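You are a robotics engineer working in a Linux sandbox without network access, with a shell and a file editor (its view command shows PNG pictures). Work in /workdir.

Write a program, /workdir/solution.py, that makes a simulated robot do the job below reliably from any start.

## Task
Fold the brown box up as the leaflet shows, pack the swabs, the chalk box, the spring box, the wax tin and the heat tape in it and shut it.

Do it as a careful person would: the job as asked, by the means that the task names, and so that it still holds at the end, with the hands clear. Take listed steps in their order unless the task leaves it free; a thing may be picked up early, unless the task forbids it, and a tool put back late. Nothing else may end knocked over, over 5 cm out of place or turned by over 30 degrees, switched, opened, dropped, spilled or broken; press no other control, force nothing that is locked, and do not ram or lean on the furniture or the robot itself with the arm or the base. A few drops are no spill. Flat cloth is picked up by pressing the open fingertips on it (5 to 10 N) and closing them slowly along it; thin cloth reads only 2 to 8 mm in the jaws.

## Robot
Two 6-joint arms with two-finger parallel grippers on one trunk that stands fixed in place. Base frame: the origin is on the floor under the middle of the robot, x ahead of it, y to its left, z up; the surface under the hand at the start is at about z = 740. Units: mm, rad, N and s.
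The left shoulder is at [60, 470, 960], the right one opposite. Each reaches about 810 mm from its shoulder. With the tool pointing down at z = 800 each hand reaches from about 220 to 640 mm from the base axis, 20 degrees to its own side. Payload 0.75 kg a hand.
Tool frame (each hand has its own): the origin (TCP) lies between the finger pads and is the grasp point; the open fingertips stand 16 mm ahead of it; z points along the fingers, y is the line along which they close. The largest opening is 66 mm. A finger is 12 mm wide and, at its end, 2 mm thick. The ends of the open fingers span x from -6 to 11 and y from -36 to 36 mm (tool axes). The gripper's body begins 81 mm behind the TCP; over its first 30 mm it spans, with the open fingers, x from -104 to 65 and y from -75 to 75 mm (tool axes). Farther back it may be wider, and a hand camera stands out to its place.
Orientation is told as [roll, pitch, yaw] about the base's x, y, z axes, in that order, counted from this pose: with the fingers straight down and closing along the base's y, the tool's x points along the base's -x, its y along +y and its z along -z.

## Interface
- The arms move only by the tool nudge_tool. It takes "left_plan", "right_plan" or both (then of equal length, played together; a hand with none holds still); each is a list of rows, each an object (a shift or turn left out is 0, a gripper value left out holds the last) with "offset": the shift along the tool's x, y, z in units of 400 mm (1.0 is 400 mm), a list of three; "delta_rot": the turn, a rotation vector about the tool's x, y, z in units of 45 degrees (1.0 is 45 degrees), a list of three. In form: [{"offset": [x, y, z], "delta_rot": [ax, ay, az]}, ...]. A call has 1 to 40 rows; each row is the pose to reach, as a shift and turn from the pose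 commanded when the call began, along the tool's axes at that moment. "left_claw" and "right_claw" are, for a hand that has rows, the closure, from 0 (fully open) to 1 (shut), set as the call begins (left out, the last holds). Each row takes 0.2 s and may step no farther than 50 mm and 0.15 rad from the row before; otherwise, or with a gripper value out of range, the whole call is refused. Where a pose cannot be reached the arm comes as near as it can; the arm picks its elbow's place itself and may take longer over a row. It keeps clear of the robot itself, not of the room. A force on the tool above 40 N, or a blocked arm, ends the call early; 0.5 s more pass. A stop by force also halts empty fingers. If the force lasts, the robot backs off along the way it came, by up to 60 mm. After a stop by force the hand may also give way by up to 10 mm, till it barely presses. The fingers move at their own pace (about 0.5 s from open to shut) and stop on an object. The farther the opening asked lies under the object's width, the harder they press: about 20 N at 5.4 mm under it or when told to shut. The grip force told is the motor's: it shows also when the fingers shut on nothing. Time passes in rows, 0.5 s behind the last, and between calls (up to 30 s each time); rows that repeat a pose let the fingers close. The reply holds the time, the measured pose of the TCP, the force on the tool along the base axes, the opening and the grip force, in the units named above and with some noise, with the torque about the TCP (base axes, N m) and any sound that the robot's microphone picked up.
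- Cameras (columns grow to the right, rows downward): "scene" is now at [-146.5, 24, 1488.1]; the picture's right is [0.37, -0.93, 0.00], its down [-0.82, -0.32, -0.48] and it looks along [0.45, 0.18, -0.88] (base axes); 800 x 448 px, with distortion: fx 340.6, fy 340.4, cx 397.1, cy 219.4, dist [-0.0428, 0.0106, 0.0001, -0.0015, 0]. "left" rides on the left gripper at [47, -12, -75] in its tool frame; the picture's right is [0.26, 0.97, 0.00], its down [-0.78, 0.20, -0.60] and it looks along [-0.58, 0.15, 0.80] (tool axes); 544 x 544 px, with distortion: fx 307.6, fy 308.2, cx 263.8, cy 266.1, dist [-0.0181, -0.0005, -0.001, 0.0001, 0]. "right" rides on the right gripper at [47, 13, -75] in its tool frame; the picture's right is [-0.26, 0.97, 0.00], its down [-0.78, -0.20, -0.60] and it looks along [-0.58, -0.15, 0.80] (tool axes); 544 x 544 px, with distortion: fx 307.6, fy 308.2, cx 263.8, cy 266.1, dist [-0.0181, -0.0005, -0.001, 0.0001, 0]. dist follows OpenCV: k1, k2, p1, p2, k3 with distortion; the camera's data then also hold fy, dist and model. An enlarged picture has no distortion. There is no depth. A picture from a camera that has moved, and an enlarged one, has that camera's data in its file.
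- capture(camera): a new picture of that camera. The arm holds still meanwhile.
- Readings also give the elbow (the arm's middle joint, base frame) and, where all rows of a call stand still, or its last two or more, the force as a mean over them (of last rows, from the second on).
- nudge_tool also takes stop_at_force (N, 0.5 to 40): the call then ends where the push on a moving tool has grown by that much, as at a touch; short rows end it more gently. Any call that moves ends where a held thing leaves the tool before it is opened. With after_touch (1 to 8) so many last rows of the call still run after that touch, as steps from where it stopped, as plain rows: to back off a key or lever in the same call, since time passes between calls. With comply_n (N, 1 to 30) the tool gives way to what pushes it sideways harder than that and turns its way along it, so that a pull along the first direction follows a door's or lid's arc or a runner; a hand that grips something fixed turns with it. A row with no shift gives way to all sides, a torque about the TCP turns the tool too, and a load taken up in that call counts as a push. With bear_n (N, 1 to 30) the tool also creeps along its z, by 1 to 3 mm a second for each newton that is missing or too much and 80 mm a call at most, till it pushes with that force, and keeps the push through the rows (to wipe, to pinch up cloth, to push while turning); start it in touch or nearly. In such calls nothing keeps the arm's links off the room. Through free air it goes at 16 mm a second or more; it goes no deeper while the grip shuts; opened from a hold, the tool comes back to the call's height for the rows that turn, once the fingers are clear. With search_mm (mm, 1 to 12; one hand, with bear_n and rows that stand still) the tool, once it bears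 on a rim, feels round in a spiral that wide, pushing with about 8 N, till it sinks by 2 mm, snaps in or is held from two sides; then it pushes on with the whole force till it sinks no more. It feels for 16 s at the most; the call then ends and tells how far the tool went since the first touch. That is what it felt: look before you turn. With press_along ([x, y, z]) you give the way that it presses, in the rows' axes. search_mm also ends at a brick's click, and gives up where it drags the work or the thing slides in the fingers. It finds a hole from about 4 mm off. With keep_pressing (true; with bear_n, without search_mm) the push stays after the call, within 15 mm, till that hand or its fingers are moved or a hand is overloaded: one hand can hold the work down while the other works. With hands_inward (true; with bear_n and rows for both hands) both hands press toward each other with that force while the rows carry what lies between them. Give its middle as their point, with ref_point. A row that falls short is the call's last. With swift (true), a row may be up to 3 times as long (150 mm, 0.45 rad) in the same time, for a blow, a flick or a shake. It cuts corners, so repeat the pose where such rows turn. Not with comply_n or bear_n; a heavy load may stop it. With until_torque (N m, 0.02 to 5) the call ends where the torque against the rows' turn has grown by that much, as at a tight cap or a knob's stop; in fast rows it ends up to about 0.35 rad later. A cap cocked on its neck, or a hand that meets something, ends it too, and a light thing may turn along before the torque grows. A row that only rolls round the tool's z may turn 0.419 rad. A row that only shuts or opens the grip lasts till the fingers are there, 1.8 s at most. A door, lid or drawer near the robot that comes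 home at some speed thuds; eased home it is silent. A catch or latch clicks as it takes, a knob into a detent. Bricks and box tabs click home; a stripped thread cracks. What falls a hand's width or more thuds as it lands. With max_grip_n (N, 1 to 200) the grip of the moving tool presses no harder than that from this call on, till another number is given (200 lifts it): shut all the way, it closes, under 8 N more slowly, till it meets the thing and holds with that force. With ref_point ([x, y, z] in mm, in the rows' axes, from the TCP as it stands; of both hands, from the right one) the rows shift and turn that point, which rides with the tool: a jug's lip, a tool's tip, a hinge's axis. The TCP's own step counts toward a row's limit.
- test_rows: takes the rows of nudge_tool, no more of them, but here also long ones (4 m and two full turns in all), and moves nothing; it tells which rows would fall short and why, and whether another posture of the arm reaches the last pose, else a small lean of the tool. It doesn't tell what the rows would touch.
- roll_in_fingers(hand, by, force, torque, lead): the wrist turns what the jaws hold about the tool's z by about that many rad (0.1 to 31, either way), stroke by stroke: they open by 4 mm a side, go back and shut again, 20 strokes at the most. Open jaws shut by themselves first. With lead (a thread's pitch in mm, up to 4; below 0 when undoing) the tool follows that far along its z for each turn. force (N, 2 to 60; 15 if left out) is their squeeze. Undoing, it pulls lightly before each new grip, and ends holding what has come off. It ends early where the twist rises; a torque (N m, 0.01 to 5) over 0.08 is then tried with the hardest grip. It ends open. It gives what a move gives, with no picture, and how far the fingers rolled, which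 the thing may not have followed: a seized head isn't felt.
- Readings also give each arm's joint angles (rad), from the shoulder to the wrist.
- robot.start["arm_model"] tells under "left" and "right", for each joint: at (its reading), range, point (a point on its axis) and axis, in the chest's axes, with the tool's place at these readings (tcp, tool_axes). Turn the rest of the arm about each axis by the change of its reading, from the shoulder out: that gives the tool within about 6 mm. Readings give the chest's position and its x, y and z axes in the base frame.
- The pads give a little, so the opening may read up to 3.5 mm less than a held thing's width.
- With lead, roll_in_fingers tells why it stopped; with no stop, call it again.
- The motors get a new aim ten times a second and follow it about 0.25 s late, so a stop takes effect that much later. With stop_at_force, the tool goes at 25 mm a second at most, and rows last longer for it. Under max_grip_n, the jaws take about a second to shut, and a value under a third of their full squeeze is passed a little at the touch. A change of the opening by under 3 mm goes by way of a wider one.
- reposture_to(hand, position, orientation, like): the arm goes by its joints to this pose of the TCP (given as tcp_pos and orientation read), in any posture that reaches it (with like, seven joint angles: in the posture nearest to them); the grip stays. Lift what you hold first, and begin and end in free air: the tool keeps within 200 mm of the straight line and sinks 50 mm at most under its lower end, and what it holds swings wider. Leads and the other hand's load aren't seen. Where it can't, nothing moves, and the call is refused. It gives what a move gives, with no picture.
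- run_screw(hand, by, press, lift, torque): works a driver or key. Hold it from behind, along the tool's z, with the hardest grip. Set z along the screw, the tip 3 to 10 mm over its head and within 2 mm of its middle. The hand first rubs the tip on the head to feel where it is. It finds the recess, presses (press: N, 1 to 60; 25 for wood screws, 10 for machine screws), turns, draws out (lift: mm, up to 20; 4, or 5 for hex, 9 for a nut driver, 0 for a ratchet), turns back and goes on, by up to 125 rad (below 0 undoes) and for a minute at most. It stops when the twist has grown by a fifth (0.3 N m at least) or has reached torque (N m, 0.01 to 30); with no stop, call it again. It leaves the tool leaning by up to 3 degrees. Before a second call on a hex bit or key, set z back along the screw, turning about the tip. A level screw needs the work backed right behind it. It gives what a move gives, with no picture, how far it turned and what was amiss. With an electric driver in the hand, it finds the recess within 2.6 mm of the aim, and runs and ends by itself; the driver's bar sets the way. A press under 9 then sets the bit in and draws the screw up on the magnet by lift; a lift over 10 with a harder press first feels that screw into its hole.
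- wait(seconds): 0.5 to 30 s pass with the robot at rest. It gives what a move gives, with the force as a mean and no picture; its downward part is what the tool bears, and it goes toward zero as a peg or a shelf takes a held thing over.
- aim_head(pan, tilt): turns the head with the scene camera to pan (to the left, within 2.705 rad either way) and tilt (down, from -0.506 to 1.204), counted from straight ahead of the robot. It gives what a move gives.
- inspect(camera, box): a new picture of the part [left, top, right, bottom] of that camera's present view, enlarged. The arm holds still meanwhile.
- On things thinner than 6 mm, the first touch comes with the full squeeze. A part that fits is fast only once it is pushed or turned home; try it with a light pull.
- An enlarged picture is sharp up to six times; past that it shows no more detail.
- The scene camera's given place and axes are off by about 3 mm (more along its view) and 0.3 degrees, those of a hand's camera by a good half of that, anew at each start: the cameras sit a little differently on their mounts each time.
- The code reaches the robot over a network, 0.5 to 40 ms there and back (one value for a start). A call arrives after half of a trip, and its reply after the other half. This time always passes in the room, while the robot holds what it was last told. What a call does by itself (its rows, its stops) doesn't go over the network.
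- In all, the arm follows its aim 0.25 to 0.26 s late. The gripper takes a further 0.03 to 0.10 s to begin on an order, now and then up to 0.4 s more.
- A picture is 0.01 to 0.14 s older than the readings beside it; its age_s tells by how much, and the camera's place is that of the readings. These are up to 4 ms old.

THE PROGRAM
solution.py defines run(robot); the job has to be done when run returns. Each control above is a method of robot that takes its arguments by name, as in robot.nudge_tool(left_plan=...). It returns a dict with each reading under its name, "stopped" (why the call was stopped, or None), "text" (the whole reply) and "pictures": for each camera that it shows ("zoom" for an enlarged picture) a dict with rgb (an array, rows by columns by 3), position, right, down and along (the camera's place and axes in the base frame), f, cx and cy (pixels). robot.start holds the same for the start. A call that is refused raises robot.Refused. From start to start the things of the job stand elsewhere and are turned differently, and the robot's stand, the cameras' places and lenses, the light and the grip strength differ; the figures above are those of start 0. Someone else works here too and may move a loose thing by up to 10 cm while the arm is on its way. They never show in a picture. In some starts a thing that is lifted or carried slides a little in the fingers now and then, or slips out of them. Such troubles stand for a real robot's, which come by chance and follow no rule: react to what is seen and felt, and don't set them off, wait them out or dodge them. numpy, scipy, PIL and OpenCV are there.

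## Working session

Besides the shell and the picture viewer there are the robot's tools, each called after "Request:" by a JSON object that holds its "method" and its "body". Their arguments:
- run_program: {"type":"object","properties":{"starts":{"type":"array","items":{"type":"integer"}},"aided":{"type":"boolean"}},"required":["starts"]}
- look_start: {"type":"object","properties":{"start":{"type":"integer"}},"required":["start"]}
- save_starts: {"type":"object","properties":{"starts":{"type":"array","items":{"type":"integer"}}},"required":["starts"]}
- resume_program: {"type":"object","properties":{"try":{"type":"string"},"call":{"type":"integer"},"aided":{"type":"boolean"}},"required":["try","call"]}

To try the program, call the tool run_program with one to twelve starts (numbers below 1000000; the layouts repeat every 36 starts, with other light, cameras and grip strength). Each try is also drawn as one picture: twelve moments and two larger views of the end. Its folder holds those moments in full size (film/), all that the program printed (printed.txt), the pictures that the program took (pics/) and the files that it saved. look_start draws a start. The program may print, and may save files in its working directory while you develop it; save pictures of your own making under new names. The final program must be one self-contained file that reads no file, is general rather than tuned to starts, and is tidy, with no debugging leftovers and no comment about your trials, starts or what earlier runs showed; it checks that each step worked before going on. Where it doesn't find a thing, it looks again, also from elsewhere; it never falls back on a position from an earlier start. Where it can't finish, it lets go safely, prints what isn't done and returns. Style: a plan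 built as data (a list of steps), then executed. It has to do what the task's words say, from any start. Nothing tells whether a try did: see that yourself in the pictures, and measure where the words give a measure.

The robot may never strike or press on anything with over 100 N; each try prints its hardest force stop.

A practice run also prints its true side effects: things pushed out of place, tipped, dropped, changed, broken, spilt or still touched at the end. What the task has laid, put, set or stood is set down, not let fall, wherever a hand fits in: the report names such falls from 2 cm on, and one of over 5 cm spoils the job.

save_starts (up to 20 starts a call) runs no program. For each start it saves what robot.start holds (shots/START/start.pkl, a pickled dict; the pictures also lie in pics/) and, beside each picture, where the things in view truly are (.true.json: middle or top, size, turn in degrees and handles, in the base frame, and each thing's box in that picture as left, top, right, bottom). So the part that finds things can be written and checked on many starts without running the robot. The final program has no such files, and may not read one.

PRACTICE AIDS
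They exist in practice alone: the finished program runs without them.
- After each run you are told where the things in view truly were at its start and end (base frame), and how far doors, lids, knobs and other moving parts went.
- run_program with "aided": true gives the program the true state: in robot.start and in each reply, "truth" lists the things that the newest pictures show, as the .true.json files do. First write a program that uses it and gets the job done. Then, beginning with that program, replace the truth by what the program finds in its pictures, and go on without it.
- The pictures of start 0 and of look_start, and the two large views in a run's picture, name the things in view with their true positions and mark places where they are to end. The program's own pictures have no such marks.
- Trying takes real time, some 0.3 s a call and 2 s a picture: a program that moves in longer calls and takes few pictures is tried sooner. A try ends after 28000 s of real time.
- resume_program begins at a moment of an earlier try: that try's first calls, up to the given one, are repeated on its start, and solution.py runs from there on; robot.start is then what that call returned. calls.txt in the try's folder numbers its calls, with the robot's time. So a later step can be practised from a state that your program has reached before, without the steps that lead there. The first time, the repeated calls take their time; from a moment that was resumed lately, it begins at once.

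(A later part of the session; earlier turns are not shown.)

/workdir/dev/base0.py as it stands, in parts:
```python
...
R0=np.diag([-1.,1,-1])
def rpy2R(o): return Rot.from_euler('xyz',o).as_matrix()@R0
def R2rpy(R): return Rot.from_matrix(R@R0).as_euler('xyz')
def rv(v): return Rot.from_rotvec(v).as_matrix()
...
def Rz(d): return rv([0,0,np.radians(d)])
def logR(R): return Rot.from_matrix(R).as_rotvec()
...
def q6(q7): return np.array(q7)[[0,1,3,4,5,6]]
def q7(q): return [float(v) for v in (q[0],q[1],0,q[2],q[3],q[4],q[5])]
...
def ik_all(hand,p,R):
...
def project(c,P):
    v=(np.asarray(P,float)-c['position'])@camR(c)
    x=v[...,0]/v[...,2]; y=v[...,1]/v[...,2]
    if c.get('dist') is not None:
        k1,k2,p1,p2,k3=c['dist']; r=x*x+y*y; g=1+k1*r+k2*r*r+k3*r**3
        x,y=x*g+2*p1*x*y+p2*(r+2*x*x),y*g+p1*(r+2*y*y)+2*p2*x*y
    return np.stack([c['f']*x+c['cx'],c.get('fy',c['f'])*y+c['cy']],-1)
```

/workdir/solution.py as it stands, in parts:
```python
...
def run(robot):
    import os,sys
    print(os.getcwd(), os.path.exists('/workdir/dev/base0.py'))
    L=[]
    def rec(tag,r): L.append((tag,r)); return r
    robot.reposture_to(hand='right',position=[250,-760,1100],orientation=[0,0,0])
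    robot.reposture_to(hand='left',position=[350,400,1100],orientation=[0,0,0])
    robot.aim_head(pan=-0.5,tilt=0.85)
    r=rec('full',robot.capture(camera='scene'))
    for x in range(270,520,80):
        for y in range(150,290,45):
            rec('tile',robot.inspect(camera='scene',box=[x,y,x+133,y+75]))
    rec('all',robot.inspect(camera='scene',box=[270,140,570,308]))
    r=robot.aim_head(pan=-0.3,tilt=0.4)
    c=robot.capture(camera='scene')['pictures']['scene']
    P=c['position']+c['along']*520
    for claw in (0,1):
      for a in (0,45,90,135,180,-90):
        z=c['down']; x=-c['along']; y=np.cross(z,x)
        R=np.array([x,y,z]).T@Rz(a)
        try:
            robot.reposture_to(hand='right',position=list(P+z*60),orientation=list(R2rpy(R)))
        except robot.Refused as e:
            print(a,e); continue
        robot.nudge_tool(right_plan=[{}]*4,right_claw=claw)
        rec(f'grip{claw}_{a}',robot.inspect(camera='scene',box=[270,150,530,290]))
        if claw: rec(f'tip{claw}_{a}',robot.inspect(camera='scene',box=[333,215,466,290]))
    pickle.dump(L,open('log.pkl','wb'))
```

View /tmp/m.png

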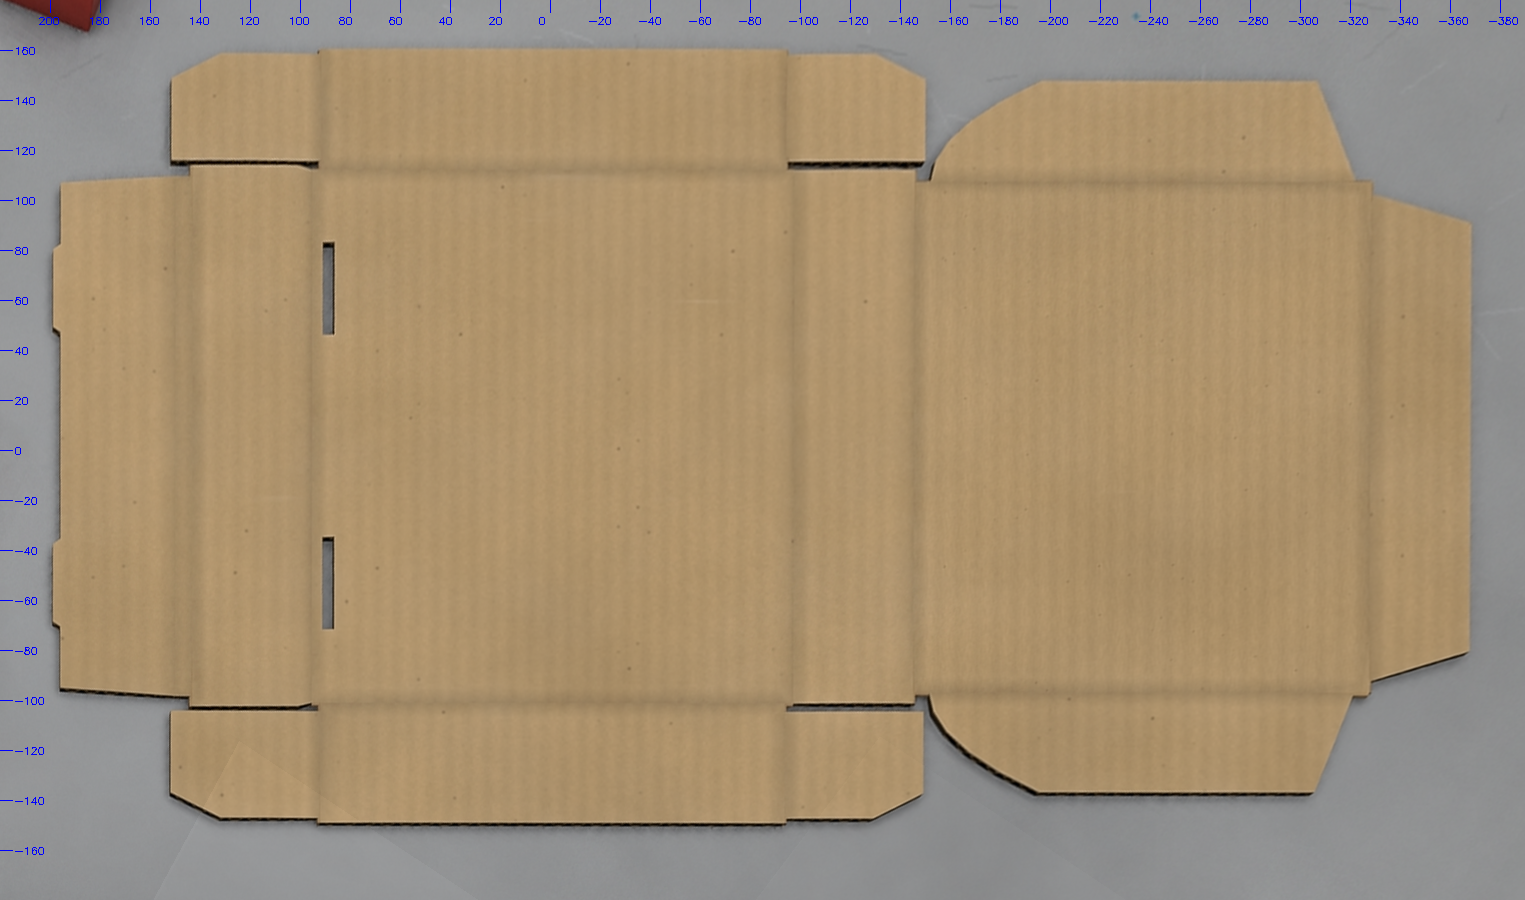

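```bash
cd /workdir && cat >> dev/base0.py <<'EOF'
HALF=[(0,196.7),(41,196.7),(43,199.7),(75,199.7),(77,196.7),(101,196.7),(104,144.6),(108,144.6),(108,100),(106.5,96),(110,93.7),(110,152.5),(143,152.5),(153,133),(153,93.7),(154.7,93.7),
 (154.7,-93.7),(153,-93.7),(153,-129),(143,-149),(110,-149),(110,-93.7),(106.5,-96),(106.5,-145),(103,-145),(103,-151),(110,-153),(120,-160),(130,-171.5),(136,-181.5),(142,-195),(142,-305.5),(103,-321),(103,-327.5),(97.5,-327.5),(86,-367),(0,-367)]
OUT=np.array(HALF+[(-x,y) for x,y in HALF[-2:0:-1]],float)
EOF
cat > dev/e1.py <<'EOF'
def run(robot):
    L=[]
    def rec(tag,r): L.append((tag,r)); return r
    robot.reposture_to(hand='left',position=[350,400,1100],orientation=[0,0,0])
    r=robot.aim_head(pan=-0.3,tilt=0.55)
    c=robot.capture(camera='scene')['pictures']['scene']
    P=c['position']+c['along']*450
    for claw in (0,1):
      for a in (0,45,90,135,170,-90):
        z=-c['right']; x=-c['along']; y=np.cross(z,x)
        R=np.array([x,y,z]).T@Rz(a)
        try:
            robot.reposture_to(hand='right',position=list(P+z*50),orientation=list(R2rpy(R)))
        except robot.Refused as e:
            print(a,e); continue
        robot.nudge_tool(right_plan=[{}]*4,right_claw=claw)
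        rec(f'grip{claw}_{a}',robot.inspect(camera='scene',box=[270,120,620,320]))
        rec(f'tip{claw}_{a}',robot.inspect(camera='scene',box=[333,182,466,257]))
      rec(f'hand{claw}',robot.capture(camera='right'))
    pickle.dump(L,open('log.pkl','wb'))
EOF
cat dev/base0.py dev/e1.py > solution.py
```

```text
(no output)
```

Request:
{"method": "run_program", "body": {"starts": [2]}}

```text
start 2: the program ran to its end; ended at 46 s after 53 calls; force stops 0; side effects: none; picture: runs/005_start2/film.png
truly, at the start (base frame, mm): brown box middle [438.0, -260.0, 741.0], turned -175.0 degrees; swabs middle [284.0, 151.0, 750.0], turned 89.0 degrees; brown box inside top [438.0, -262.0, 743.0], turned -175.0 degrees; chalk box middle [489.0, 22.0, 749.0], turned 142.0 degrees; spring box middle [616.0, -49.0, 750.0], turned 164.0 degrees; wax tin middle [305.0, 2.0, 750.0], turned -72.0 degrees; heat tape middle [393.0, 1.0, 749.0], turned 23.0 degrees; brown box inner wall middle [422.0, -86.0, 741.0], turned to 0.0 degrees (shut 90.0, open 0.0); brown box right side middle [308.0, -271.0, 741.0], turned to 0.0 degrees (shut 90.0, open 0.0); brown box right front ear middle [297.0, -149.0, 741.0], turned to -0.0 degrees (shut 90.0, open 0.0); brown box front wall middle [427.0, -140.0, 741.0], turned to -0.0 degrees (shut 90.0, open 0.0); brown box wall top middle [425.0, -112.0, 741.0], turned to -0.0 degrees (shut 90.0, open 0.0); brown box right back ear middle [318.0, -391.0, 741.0], turned to 0.0 degrees (shut 90.0, open 0.0); brown box back wall middle [448.0, -380.0, 741.0], turned to -0.0 degrees (shut 90.0, open 0.0); brown box left side middle [568.0, -248.0, 741.0], turned to 0.0 degrees (shut 90.0, open 0.0); brown box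 left front ear middle [557.0, -126.0, 741.0], turned to -0.0 degrees (shut 90.0, open 0.0)
truly, at the end (base frame, mm): brown box middle [438.0, -260.0, 741.0], turned -175.0 degrees; swabs middle [284.0, 151.0, 750.0], turned 89.0 degrees; brown box inside top [438.0, -262.0, 743.0], turned -175.0 degrees; chalk box middle [489.0, 22.0, 749.0], turned 142.0 degrees; spring box middle [616.0, -49.0, 750.0], turned 164.0 degrees; wax tin middle [305.0, 2.0, 750.0], turned -72.0 degrees; heat tape middle [393.0, 1.0, 749.0], turned 23.0 degrees; cross bar middle [352.0, 505.0, 749.0], turned 1.0 degrees; baby sleeve middle [371.0, 573.0, 746.0], turned -91.0 degrees; spacer block middle [525.0, 508.0, 751.0], turned -3.0 degrees
truly, parts that move: brown box inner wall turns from 90 (shut) to 0 (open) degrees: 0 at the start, 0 to 0 on the way, 0 at the end; brown box right side turns from 90 (shut) to 0 (open) degrees: 0 at the start, 0 to 0 on the way, 0 at the end; brown box right front ear turns from 90 (shut) to 0 (open) degrees: -0 at the start, -0 to -0 on the way, -0 at the end; brown box front wall turns from 90 (shut) to 0 (open) degrees: -0 at the start, -0 to -0 on the way, -0 at the end; brown box wall top turns from 90 (shut) to 0 (open) degrees: -0 at the start, -0 to -0 on the way, -0 at the end; brown box right back ear turns from 90 (shut) to 0 (open) degrees: 0 at the start, 0 to 0 on the way, 0 at the end; brown box back wall turns from 90 (shut) to 0 (open) degrees: -0 at the start, -0 to -0 on the way, -0 at the end; brown box left side turns from 90 (shut) to 0 (open) degrees: 0 at the start, 0 to 0 on the way, 0 at the end
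```

```bash
cd /workdir && cat > /tmp/a.py <<'EOF'
import sys; sys.path.insert(0,'/workdir/dev')
from base0 import *
L=dict(pickle.load(open('/workdir/runs/005_start2/log.pkl','rb')))
ims=[]
for t in ['grip0_0','grip0_90','grip1_170','grip1_45','tip1_0','tip1_90']:
    r=L[t]; c=r['pictures']['zoom']; im=(255*(c['rgb']/255.)**0.55).astype(np.uint8)
    p=np.array(r['right_tcp_pos']);R=rpy2R(r['right_orientation'])
    o=project(c,p)
    for k,col in enumerate([(255,0,0),(0,255,0),(0,0,255)]):
        cv2.line(im,tuple(o.astype(int)),tuple(project(c,p+R[:,k]*16).astype(int)),col,1)
    cv2.line(im,tuple(o.astype(int)),tuple(project(c,p-R[:,2]*200).astype(int)),(255,255,0),1)
    cv2.putText(im,t,(5,15),0,0.5,(255,0,0))
    ims.append(im); print(t,r['right_width'],r['right_joint angles'])
cv2.imwrite('/tmp/m.png',np.vstack([np.hstack(ims[i:i+2]) for i in (0,2,4)])[...,::-1])
EOF
python3 /tmp/a.py
```

```text
Traceback (most recent call last):
  File "/tmp/a.py", line 7, in <module>
    p=np.array(r['right_tcp_pos']);R=rpy2R(r['right_orientation'])
               ~^^^^^^^^^^^^^^^^^
KeyError: 'right_tcp_pos'
```

View /tmp/m.png

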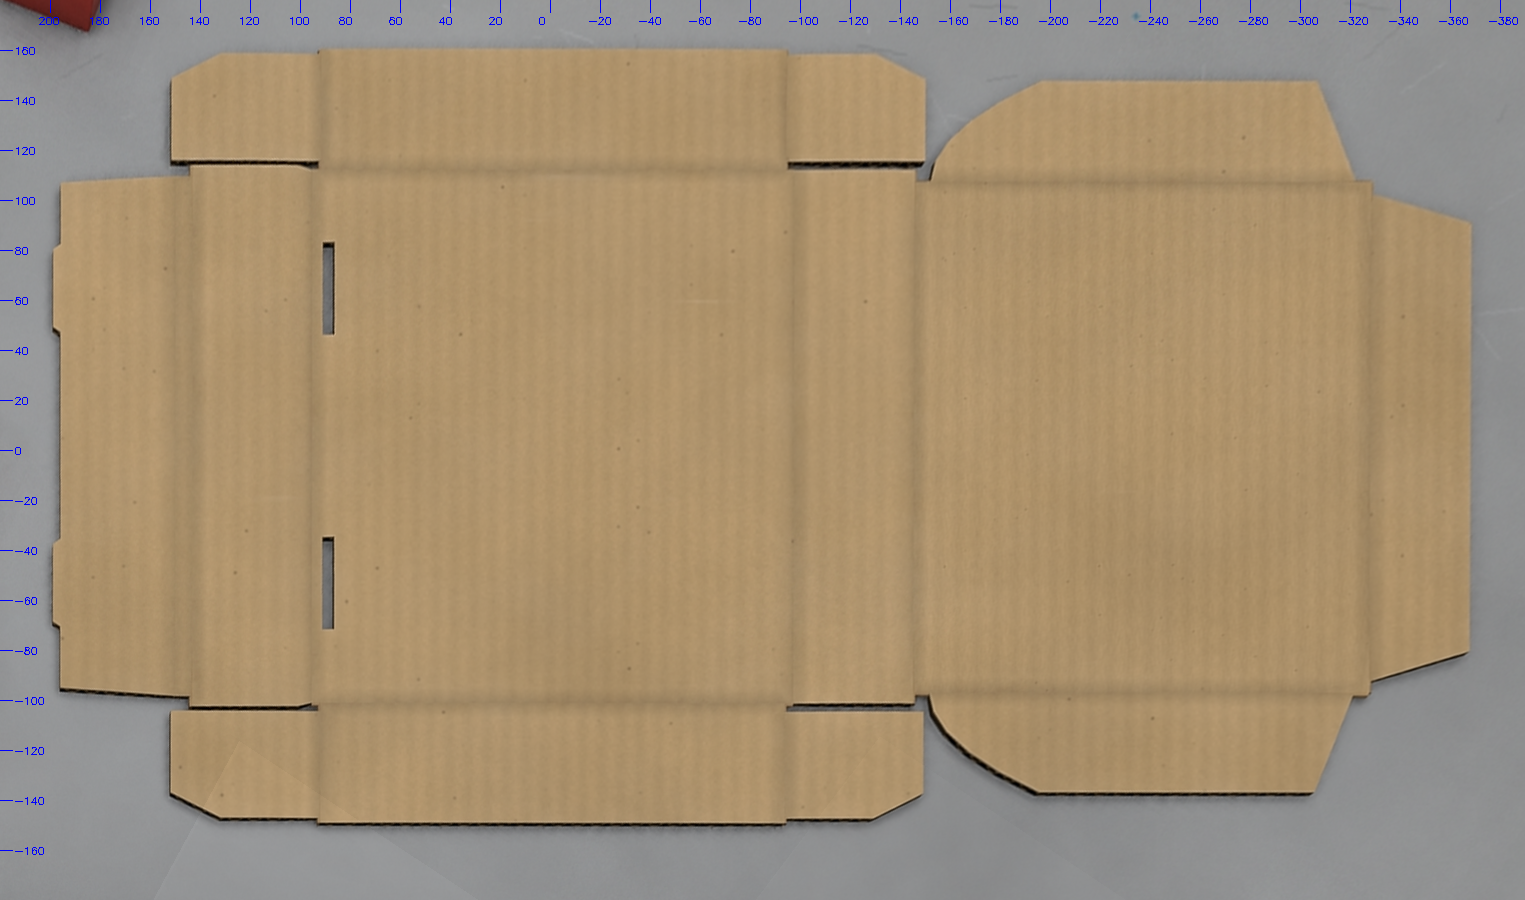

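```bash
cd /workdir && cat > dev/e1.py <<'EOF'
def rows_between(p0,Ra,p1,Rb,step=25,ast=0.1):
    d=Ra.T@(p1-p0); w=logR(Ra.T@Rb)
    n=int(max(1,np.ceil(np.linalg.norm(d)/step),np.ceil(np.linalg.norm(w)/ast)))
    return [{'offset':list(d*k/n/400),'delta_rot':list(w*k/n/(np.pi/4))} for k in range(1,n+1)]
def run(robot):
    L=[]
    def rec(tag,r): L.append((tag,r)); return r
    rec('start',robot.start)
    b=[t for t in robot.start['truth'] if t['name']=='brown box'][0]
    Bc=np.array(b['centre']); BR=Rz(b['yaw']+180)
    robot.reposture_to(hand='left',position=[350,400,1100],orientation=[0,0,0])
    r=robot.aim_head(pan=-0.3,tilt=0.55)
    c=robot.capture(camera='scene')['pictures']['scene']
    P=c['position']+c['along']*450
    if abs(Bc[0]-438)<1:
     for claw in (1,0):
      for a in (0,45,90,170,-90):
        z=-c['right']; x=-c['along']; y=np.cross(z,x)
        R=np.array([x,y,z]).T@Rz(a)
        robot.reposture_to(hand='right',position=list(P+z*50),orientation=list(R2rpy(R)))
        r=robot.nudge_tool(right_plan=[{}]*4,right_claw=claw)
        rec(f'grip{claw}_{a}',{**r,**robot.inspect(camera='scene',box=[300,120,600,320])})
        rec(f'tip{claw}_{a}',{**r,**robot.inspect(camera='scene',box=[333,182,466,257])})
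    rng=np.random.default_rng(1)
    p=np.array([400,-250,900.]);R=R0
    r=robot.reposture_to(hand='right',position=list(p),orientation=[0,0,0],like=q7(ik_all('right',p,R)[0]))
    print(r.keys())
    n=0; qp=q6(r['right_joint angles'])
    while n<30:
        p1=np.array([rng.uniform(280,560),rng.uniform(-450,-50),rng.uniform(830,930)])
        R1=rv(np.array([rng.uniform(-.6,.6),rng.uniform(-.6,.6),0]))@Rz(rng.uniform(-110,150))@R0
        s=ik_all('right',p1,R1)
        if not s or s[0][4]<0.4 or abs(s[0][5]-qp[5])>2.5 or s[0][1]>1.1: continue
        cp=p1+R1@[47,13,-75]; d=R1@[-.3,-.08,.95]; hit=cp+d*(743-cp[2])/d[2]
        h=BR.T@(hit-Bc)
        if abs(h[0])>130 or not -200<h[1]<150: continue
        r=robot.nudge_tool(right_plan=rows_between(p,R,p1,R1,40,0.14)); p,R=p1,R1; qp=s[0]
        if n==0: print(r.keys(),r['pictures'].keys())
        r.pop('pictures')
        r2=robot.wait(seconds=1)
        rec('pose',{'cmd':(p,R),'first':r,**r2,**robot.capture(camera='right')}); n+=1
    pickle.dump(L,open('log.pkl','wb'))
EOF
cat dev/base0.py dev/e1.py > solution.py
```

```text
(no output)
```

Request:
{"method": "run_program", "body": {"starts": [2,13,23], "aided": true}}

```text
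start 2: the program ran to its end; ended at 166 s after 134 calls; force stops 0; side effects: none; picture: runs/006_start2/film.png
truly, at the start (base frame, mm): brown box middle [438.0, -260.0, 741.0], turned -175.0 degrees; swabs middle [284.0, 151.0, 750.0], turned 89.0 degrees; brown box inside top [438.0, -262.0, 743.0], turned -175.0 degrees; chalk box middle [489.0, 22.0, 749.0], turned 142.0 degrees; spring box middle [616.0, -49.0, 750.0], turned 164.0 degrees; wax tin middle [305.0, 2.0, 750.0], turned -72.0 degrees; heat tape middle [393.0, 1.0, 749.0], turned 23.0 degrees; brown box inner wall middle [422.0, -86.0, 741.0], turned to 0.0 degrees (shut 90.0, open 0.0); brown box right side middle [308.0, -271.0, 741.0], turned to 0.0 degrees (shut 90.0, open 0.0); brown box right front ear middle [297.0, -149.0, 741.0], turned to -0.0 degrees (shut 90.0, open 0.0); brown box front wall middle [427.0, -140.0, 741.0], turned to -0.0 degrees (shut 90.0, open 0.0); brown box wall top middle [425.0, -112.0, 741.0], turned to -0.0 degrees (shut 90.0, open 0.0); brown box right back ear middle [318.0, -391.0, 741.0], turned to 0.0 degrees (shut 90.0, open 0.0); brown box back wall middle [448.0, -380.0, 741.0], turned to -0.0 degrees (shut 90.0, open 0.0); brown box left side middle [568.0, -248.0, 741.0], turned to 0.0 degrees (shut 90.0, open 0.0); brown box left front ear middle [557.0, -126.0, 741.0], turned to -0.0 degrees (shut 90.0, open 0.0)
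truly, at the end (base frame, mm): brown box middle [438.0, -260.0, 741.0], turned -175.0 degrees; swabs middle [284.0, 151.0, 750.0], turned 89.0 degrees; brown box inside top [438.0, -262.0, 743.0], turned -175.0 degrees; chalk box middle [489.0, 22.0, 749.0], turned 142.0 degrees; spring box middle [616.0, -49.0, 750.0], turned 164.0 degrees; wax tin middle [305.0, 2.0, 750.0], turned -72.0 degrees; heat tape middle [393.0, 1.0, 749.0], turned 23.0 degrees; brown box right side middle [308.0, -271.0, 741.0], turned to 0.0 degrees (shut 90.0, open 0.0); brown box right back ear middle [318.0, -391.0, 741.0], turned to 0.0 degrees (shut 90.0, open 0.0); brown box back wall middle [448.0, -380.0, 741.0], turned to -0.0 degrees (shut 90.0, open 0.0); brown box right front ear middle [297.0, -149.0, 741.0], turned to -0.0 degrees (shut 90.0, open 0.0); brown box front wall middle [427.0, -140.0, 741.0], turned to -0.0 degrees (shut 90.0, open 0.0); brown box wall top middle [425.0, -112.0, 741.0], turned to -0.0 degrees (shut 90.0, open 0.0); brown box inner wall middle [422.0, -86.0, 741.0], turned to 0.0 degrees (shut 90.0, open 0.0); brown box left side middle [568.0, -248.0, 741.0], turned to 0.0 degrees (shut 90.0, open 0.0); brown box right lid wing middle [339.0, -509.0, 741.0], turned to 0.0 degrees (shut 90.0, open 0.0)
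truly, parts that move: brown box inner wall turns from 90 (shut) to 0 (open) degrees: 0 at the start, 0 to 0 on the way, 0 at the end; brown box right side turns from 90 (shut) to 0 (open) degrees: 0 at the start, 0 to 0 on the way, 0 at the end; brown box right front ear turns from 90 (shut) to 0 (open) degrees: -0 at the start, -0 to -0 on the way, -0 at the end; brown box front wall turns from 90 (shut) to 0 (open) degrees: -0 at the start, -0 to -0 on the way, -0 at the end; brown box wall top turns from 90 (shut) to 0 (open) degrees: -0 at the start, -0 to -0 on the way, -0 at the end; brown box right back ear turns from 90 (shut) to 0 (open) degrees: 0 at the start, 0 to 0 on the way, 0 at the end; brown box back wall turns from 90 (shut) to 0 (open) degrees: -0 at the start, -0 to -0 on the way, -0 at the end; brown box left side turns from 90 (shut) to 0 (open) degrees: 0 at the start, 0 to 0 on the way, 0 at the end
dict_keys(['stopped', 'text', 'time_s', 'left_tcp_pos', 'left_orientation', 'left_force', 'left_torque', 'left_width', 'left_gripper_force', 'left_joint angles', 'left_elbow', 'right_tcp_pos', 'right_orientation', 'right_force', 'right_torque', 'right_width', 'right_gripper_force', 'right_joint angles', 'right_elbow', 'chest position', 'chest axes', 'head pan, tilt', 'truth', 'pictures'])
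dict_keys(['stopped', 'text', 'time_s', 'left_tcp_pos', 'left_orientation', 'left_force', 'left_torque', 'left_width', 'left_gripper_force', 'left_joint angles', 'left_elbow', 'right_tcp_pos', 'right_orientation', 'right_force', 'right_torque', 'right_width', 'right_gripper_force', 'right_joint angles', 'right_elbow', "right joints allow a turn about the tool's z of", 'chest position', 'chest axes', 'head pan, tilt', 'truth', 'pictures']) dict_keys([])

start 13: the program ran to its end; ended at 129 s after 94 calls; force stops 0; side effects: none; picture: runs/006_start13/film.png
truly, at the start (base frame, mm): brown box middle [414.0, -277.0, 741.0], turned 176.0 degrees; swabs middle [604.0, 98.0, 750.0], turned -171.0 degrees; brown box inside top [414.0, -279.0, 743.0], turned 176.0 degrees; chalk box middle [398.0, 175.0, 749.0], turned 17.0 degrees; spring box middle [578.0, -7.0, 750.0], turned 85.0 degrees; wax tin middle [380.0, 258.0, 750.0], turned -140.0 degrees; heat tape middle [413.0, 39.0, 749.0], turned -27.0 degrees; brown box right side middle [284.0, -269.0, 741.0], turned to 0.0 degrees (shut 90.0, open 0.0); brown box front wall middle [422.0, -157.0, 741.0], turned to -0.0 degrees (shut 90.0, open 0.0); brown box right front ear middle [292.0, -146.0, 741.0], turned to -0.0 degrees (shut 90.0, open 0.0); brown box wall top middle [424.0, -129.0, 741.0], turned to -0.0 degrees (shut 90.0, open 0.0); brown box inner wall middle [426.0, -103.0, 741.0], turned to 0.0 degrees (shut 90.0, open 0.0); brown box back wall middle [406.0, -398.0, 741.0], turned to -0.0 degrees (shut 90.0, open 0.0); brown box right back ear middle [276.0, -389.0, 741.0], turned to 0.0 degrees (shut 90.0, open 0.0); brown box left side middle [544.0, -286.0, 741.0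], turned to 0.0 degrees (shut 90.0, open 0.0); brown box left front ear middle [552.0, -164.0, 741.0], turned to -0.0 degrees (shut 90.0, open 0.0)
truly, at the end (base frame, mm): brown box middle [414.0, -277.0, 741.0], turned 176.0 degrees; swabs middle [604.0, 98.0, 750.0], turned -171.0 degrees; brown box inside top [414.0, -279.0, 743.0], turned 176.0 degrees; chalk box middle [398.0, 175.0, 749.0], turned 17.0 degrees; spring box middle [578.0, -7.0, 750.0], turned 85.0 degrees; wax tin middle [380.0, 258.0, 750.0], turned -140.0 degrees; heat tape middle [413.0, 39.0, 749.0], turned -27.0 degrees; brown box right side middle [284.0, -269.0, 741.0], turned to 0.0 degrees (shut 90.0, open 0.0); brown box back wall middle [406.0, -398.0, 741.0], turned to -0.0 degrees (shut 90.0, open 0.0); brown box right back ear middle [276.0, -389.0, 741.0], turned to 0.0 degrees (shut 90.0, open 0.0); brown box front wall middle [422.0, -157.0, 741.0], turned to -0.0 degrees (shut 90.0, open 0.0); brown box right front ear middle [292.0, -146.0, 741.0], turned to -0.0 degrees (shut 90.0, open 0.0); brown box wall top middle [424.0, -129.0, 741.0], turned to -0.0 degrees (shut 90.0, open 0.0); brown box left side middle [544.0, -286.0, 741.0], turned to 0.0 degrees (shut 90.0, open 0.0); brown box inner wall middle [426.0, -103.0, 741.0], turned to 0.0 degrees (shut 90.0, open 0.0); brown box left back ear middle [536.0, -406.0, 741.0], turned to 0.0 degrees (shut 90.0, open 0.0)
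truly, parts that move: brown box right side turns from 90 (shut) to 0 (open) degrees: 0 at the start, 0 to 0 on the way, 0 at the end; brown box front wall turns from 90 (shut) to 0 (open) degrees: -0 at the start, -0 to -0 on the way, -0 at the end; brown box right front ear turns from 90 (shut) to 0 (open) degrees: -0 at the start, -0 to -0 on the way, -0 at the end; brown box wall top turns from 90 (shut) to 0 (open) degrees: -0 at the start, -0 to -0 on the way, -0 at the end; brown box inner wall turns from 90 (shut) to 0 (open) degrees: 0 at the start, 0 to 0 on the way, 0 at the end; brown box back wall turns from 90 (shut) to 0 (open) degrees: -0 at the start, -0 to -0 on the way, -0 at the end; brown box right back ear turns from 90 (shut) to 0 (open) degrees: 0 at the start, 0 to 0 on the way, 0 at the end; brown box left side turns from 90 (shut) to 0 (open) degrees: 0 at the start, 0 to 0 on the way, 0 at the end
dict_keys(['stopped', 'text', 'time_s', 'left_tcp_pos', 'left_orientation', 'left_force', 'left_torque', 'left_width', 'left_gripper_force', 'left_joint angles', 'left_elbow', 'right_tcp_pos', 'right_orientation', 'right_force', 'right_torque', 'right_width', 'right_gripper_force', 'right_joint angles', 'right_elbow', 'chest position', 'chest axes', 'head pan, tilt', 'truth', 'pictures'])
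dict_keys(['stopped', 'text', 'time_s', 'left_tcp_pos', 'left_orientation', 'left_force', 'left_torque', 'left_width', 'left_gripper_force', 'left_joint angles', 'left_elbow', 'right_tcp_pos', 'right_orientation', 'right_force', 'right_torque', 'right_width', 'right_gripper_force', 'right_joint angles', 'right_elbow', "right joints allow a turn about the tool's z of", 'chest position', 'chest axes', 'head pan, tilt', 'truth', 'pictures']) dict_keys([])

start 23: the program ran to its end; ended at 119 s after 94 calls; force stops 0; side effects: none; picture: runs/006_start23/film.png
truly, at the start (base frame, mm): brown box middle [437.0, -215.0, 741.0], turned -172.0 degrees; swabs middle [480.0, 182.0, 750.0], turned 115.0 degrees; brown box inside top [438.0, -217.0, 743.0], turned -172.0 degrees; chalk box middle [384.0, 276.0, 749.0], turned -116.0 degrees; spring box middle [562.0, 44.0, 750.0], turned -142.0 degrees; wax tin middle [440.0, 73.0, 750.0], turned 112.0 degrees; heat tape middle [288.0, 33.0, 749.0], turned 78.0 degrees; brown box right front ear middle [290.0, -113.0, 741.0], turned to -0.0 degrees (shut 90.0, open 0.0); brown box front wall middle [420.0, -96.0, 741.0], turned to -0.0 degrees (shut 90.0, open 0.0); brown box wall top middle [416.0, -69.0, 741.0], turned to -0.0 degrees (shut 90.0, open 0.0); brown box right side middle [308.0, -234.0, 741.0], turned to 0.0 degrees (shut 90.0, open 0.0); brown box inner wall middle [412.0, -42.0, 741.0], turned to 0.0 degrees (shut 90.0, open 0.0); brown box left front ear middle [549.0, -75.0, 741.0], turned to -0.0 degrees (shut 90.0, open 0.0); brown box right back ear middle [326.0, -353.0, 741.0], turned to 0.0 degrees (shut 90.0, open 0.0); brown box back wall middle [455.0, -335.0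, 741.0], turned to -0.0 degrees (shut 90.0, open 0.0); brown box left side middle [567.0, -196.0, 741.0], turned to 0.0 degrees (shut 90.0, open 0.0)
truly, at the end (base frame, mm): brown box middle [437.0, -215.0, 741.0], turned -172.0 degrees; swabs middle [480.0, 182.0, 750.0], turned 115.0 degrees; brown box inside top [438.0, -217.0, 743.0], turned -172.0 degrees; chalk box middle [384.0, 276.0, 749.0], turned -116.0 degrees; spring box middle [562.0, 44.0, 750.0], turned -142.0 degrees; wax tin middle [440.0, 73.0, 750.0], turned 112.0 degrees; heat tape middle [288.0, 33.0, 749.0], turned 78.0 degrees; brown box front wall middle [420.0, -96.0, 741.0], turned to -0.0 degrees (shut 90.0, open 0.0); brown box wall top middle [416.0, -69.0, 741.0], turned to -0.0 degrees (shut 90.0, open 0.0); brown box inner wall middle [412.0, -42.0, 741.0], turned to 0.0 degrees (shut 90.0, open 0.0); brown box right front ear middle [290.0, -113.0, 741.0], turned to -0.0 degrees (shut 90.0, open 0.0); brown box right side middle [308.0, -234.0, 741.0], turned to 0.0 degrees (shut 90.0, open 0.0); brown box left front ear middle [549.0, -75.0, 741.0], turned to -0.0 degrees (shut 90.0, open 0.0); brown box left side middle [567.0, -196.0, 741.0], turned to 0.0 degrees (shut 90.0, open 0.0); brown box back wall middle [455.0, -335.0, 741.0], turned to -0.0 degrees (shut 90.0, open 0.0); brown box right back ear middle [326.0, -353.0, 741.0], turned to 0.0 degrees (shut 90.0, open 0.0)
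truly, parts that move: brown box right front ear turns from 90 (shut) to 0 (open) degrees: -0 at the start, -0 to -0 on the way, -0 at the end; brown box front wall turns from 90 (shut) to 0 (open) degrees: -0 at the start, -0 to -0 on the way, -0 at the end; brown box wall top turns from 90 (shut) to 0 (open) degrees: -0 at the start, -0 to -0 on the way, -0 at the end; brown box right side turns from 90 (shut) to 0 (open) degrees: 0 at the start, 0 to 0 on the way, 0 at the end; brown box inner wall turns from 90 (shut) to 0 (open) degrees: 0 at the start, 0 to 0 on the way, 0 at the end; brown box left front ear turns from 90 (shut) to 0 (open) degrees: -0 at the start, -0 to -0 on the way, -0 at the end; brown box right back ear turns from 90 (shut) to 0 (open) degrees: 0 at the start, 0 to 0 on the way, 0 at the end; brown box back wall turns from 90 (shut) to 0 (open) degrees: -0 at the start, -0 to -0 on the way, -0 at the end
dict_keys(['stopped', 'text', 'time_s', 'left_tcp_pos', 'left_orientation', 'left_force', 'left_torque', 'left_width', 'left_gripper_force', 'left_joint angles', 'left_elbow', 'right_tcp_pos', 'right_orientation', 'right_force', 'right_torque', 'right_width', 'right_gripper_force', 'right_joint angles', 'right_elbow', 'chest position', 'chest axes', 'head pan, tilt', 'truth', 'pictures'])
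dict_keys(['stopped', 'text', 'time_s', 'left_tcp_pos', 'left_orientation', 'left_force', 'left_torque', 'left_width', 'left_gripper_force', 'left_joint angles', 'left_elbow', 'right_tcp_pos', 'right_orientation', 'right_force', 'right_torque', 'right_width', 'right_gripper_force', 'right_joint angles', 'right_elbow', "right joints allow a turn about the tool's z of", 'chest position', 'chest axes', 'head pan, tilt', 'truth', 'pictures']) dict_keys([])
```

```bash
cd /workdir && sed -i 's/005_start2/006_start2/' /tmp/a.py && python3 /tmp/a.py
```

```text
grip0_0 66.0 [0.929, -0.391, 0.0, 1.868, 1.264, 0.361, 0.881]
grip0_90 66.0 [0.929, -0.391, 0.0, 1.868, 1.257, 0.36, 2.447]
grip1_170 0.0 [0.929, -0.389, 0.0, 1.868, -1.883, -0.36, 0.714]
grip1_45 0.0 [0.925, -0.386, 0.0, 1.864, 1.274, 0.367, 1.648]
tip1_0 0.0 [0.923, -0.386, 0.0, 1.861, 1.257, 0.372, 0.883]
tip1_90 0.0 [0.927, -0.387, 0.0, 1.866, 1.276, 0.363, 2.424]
```

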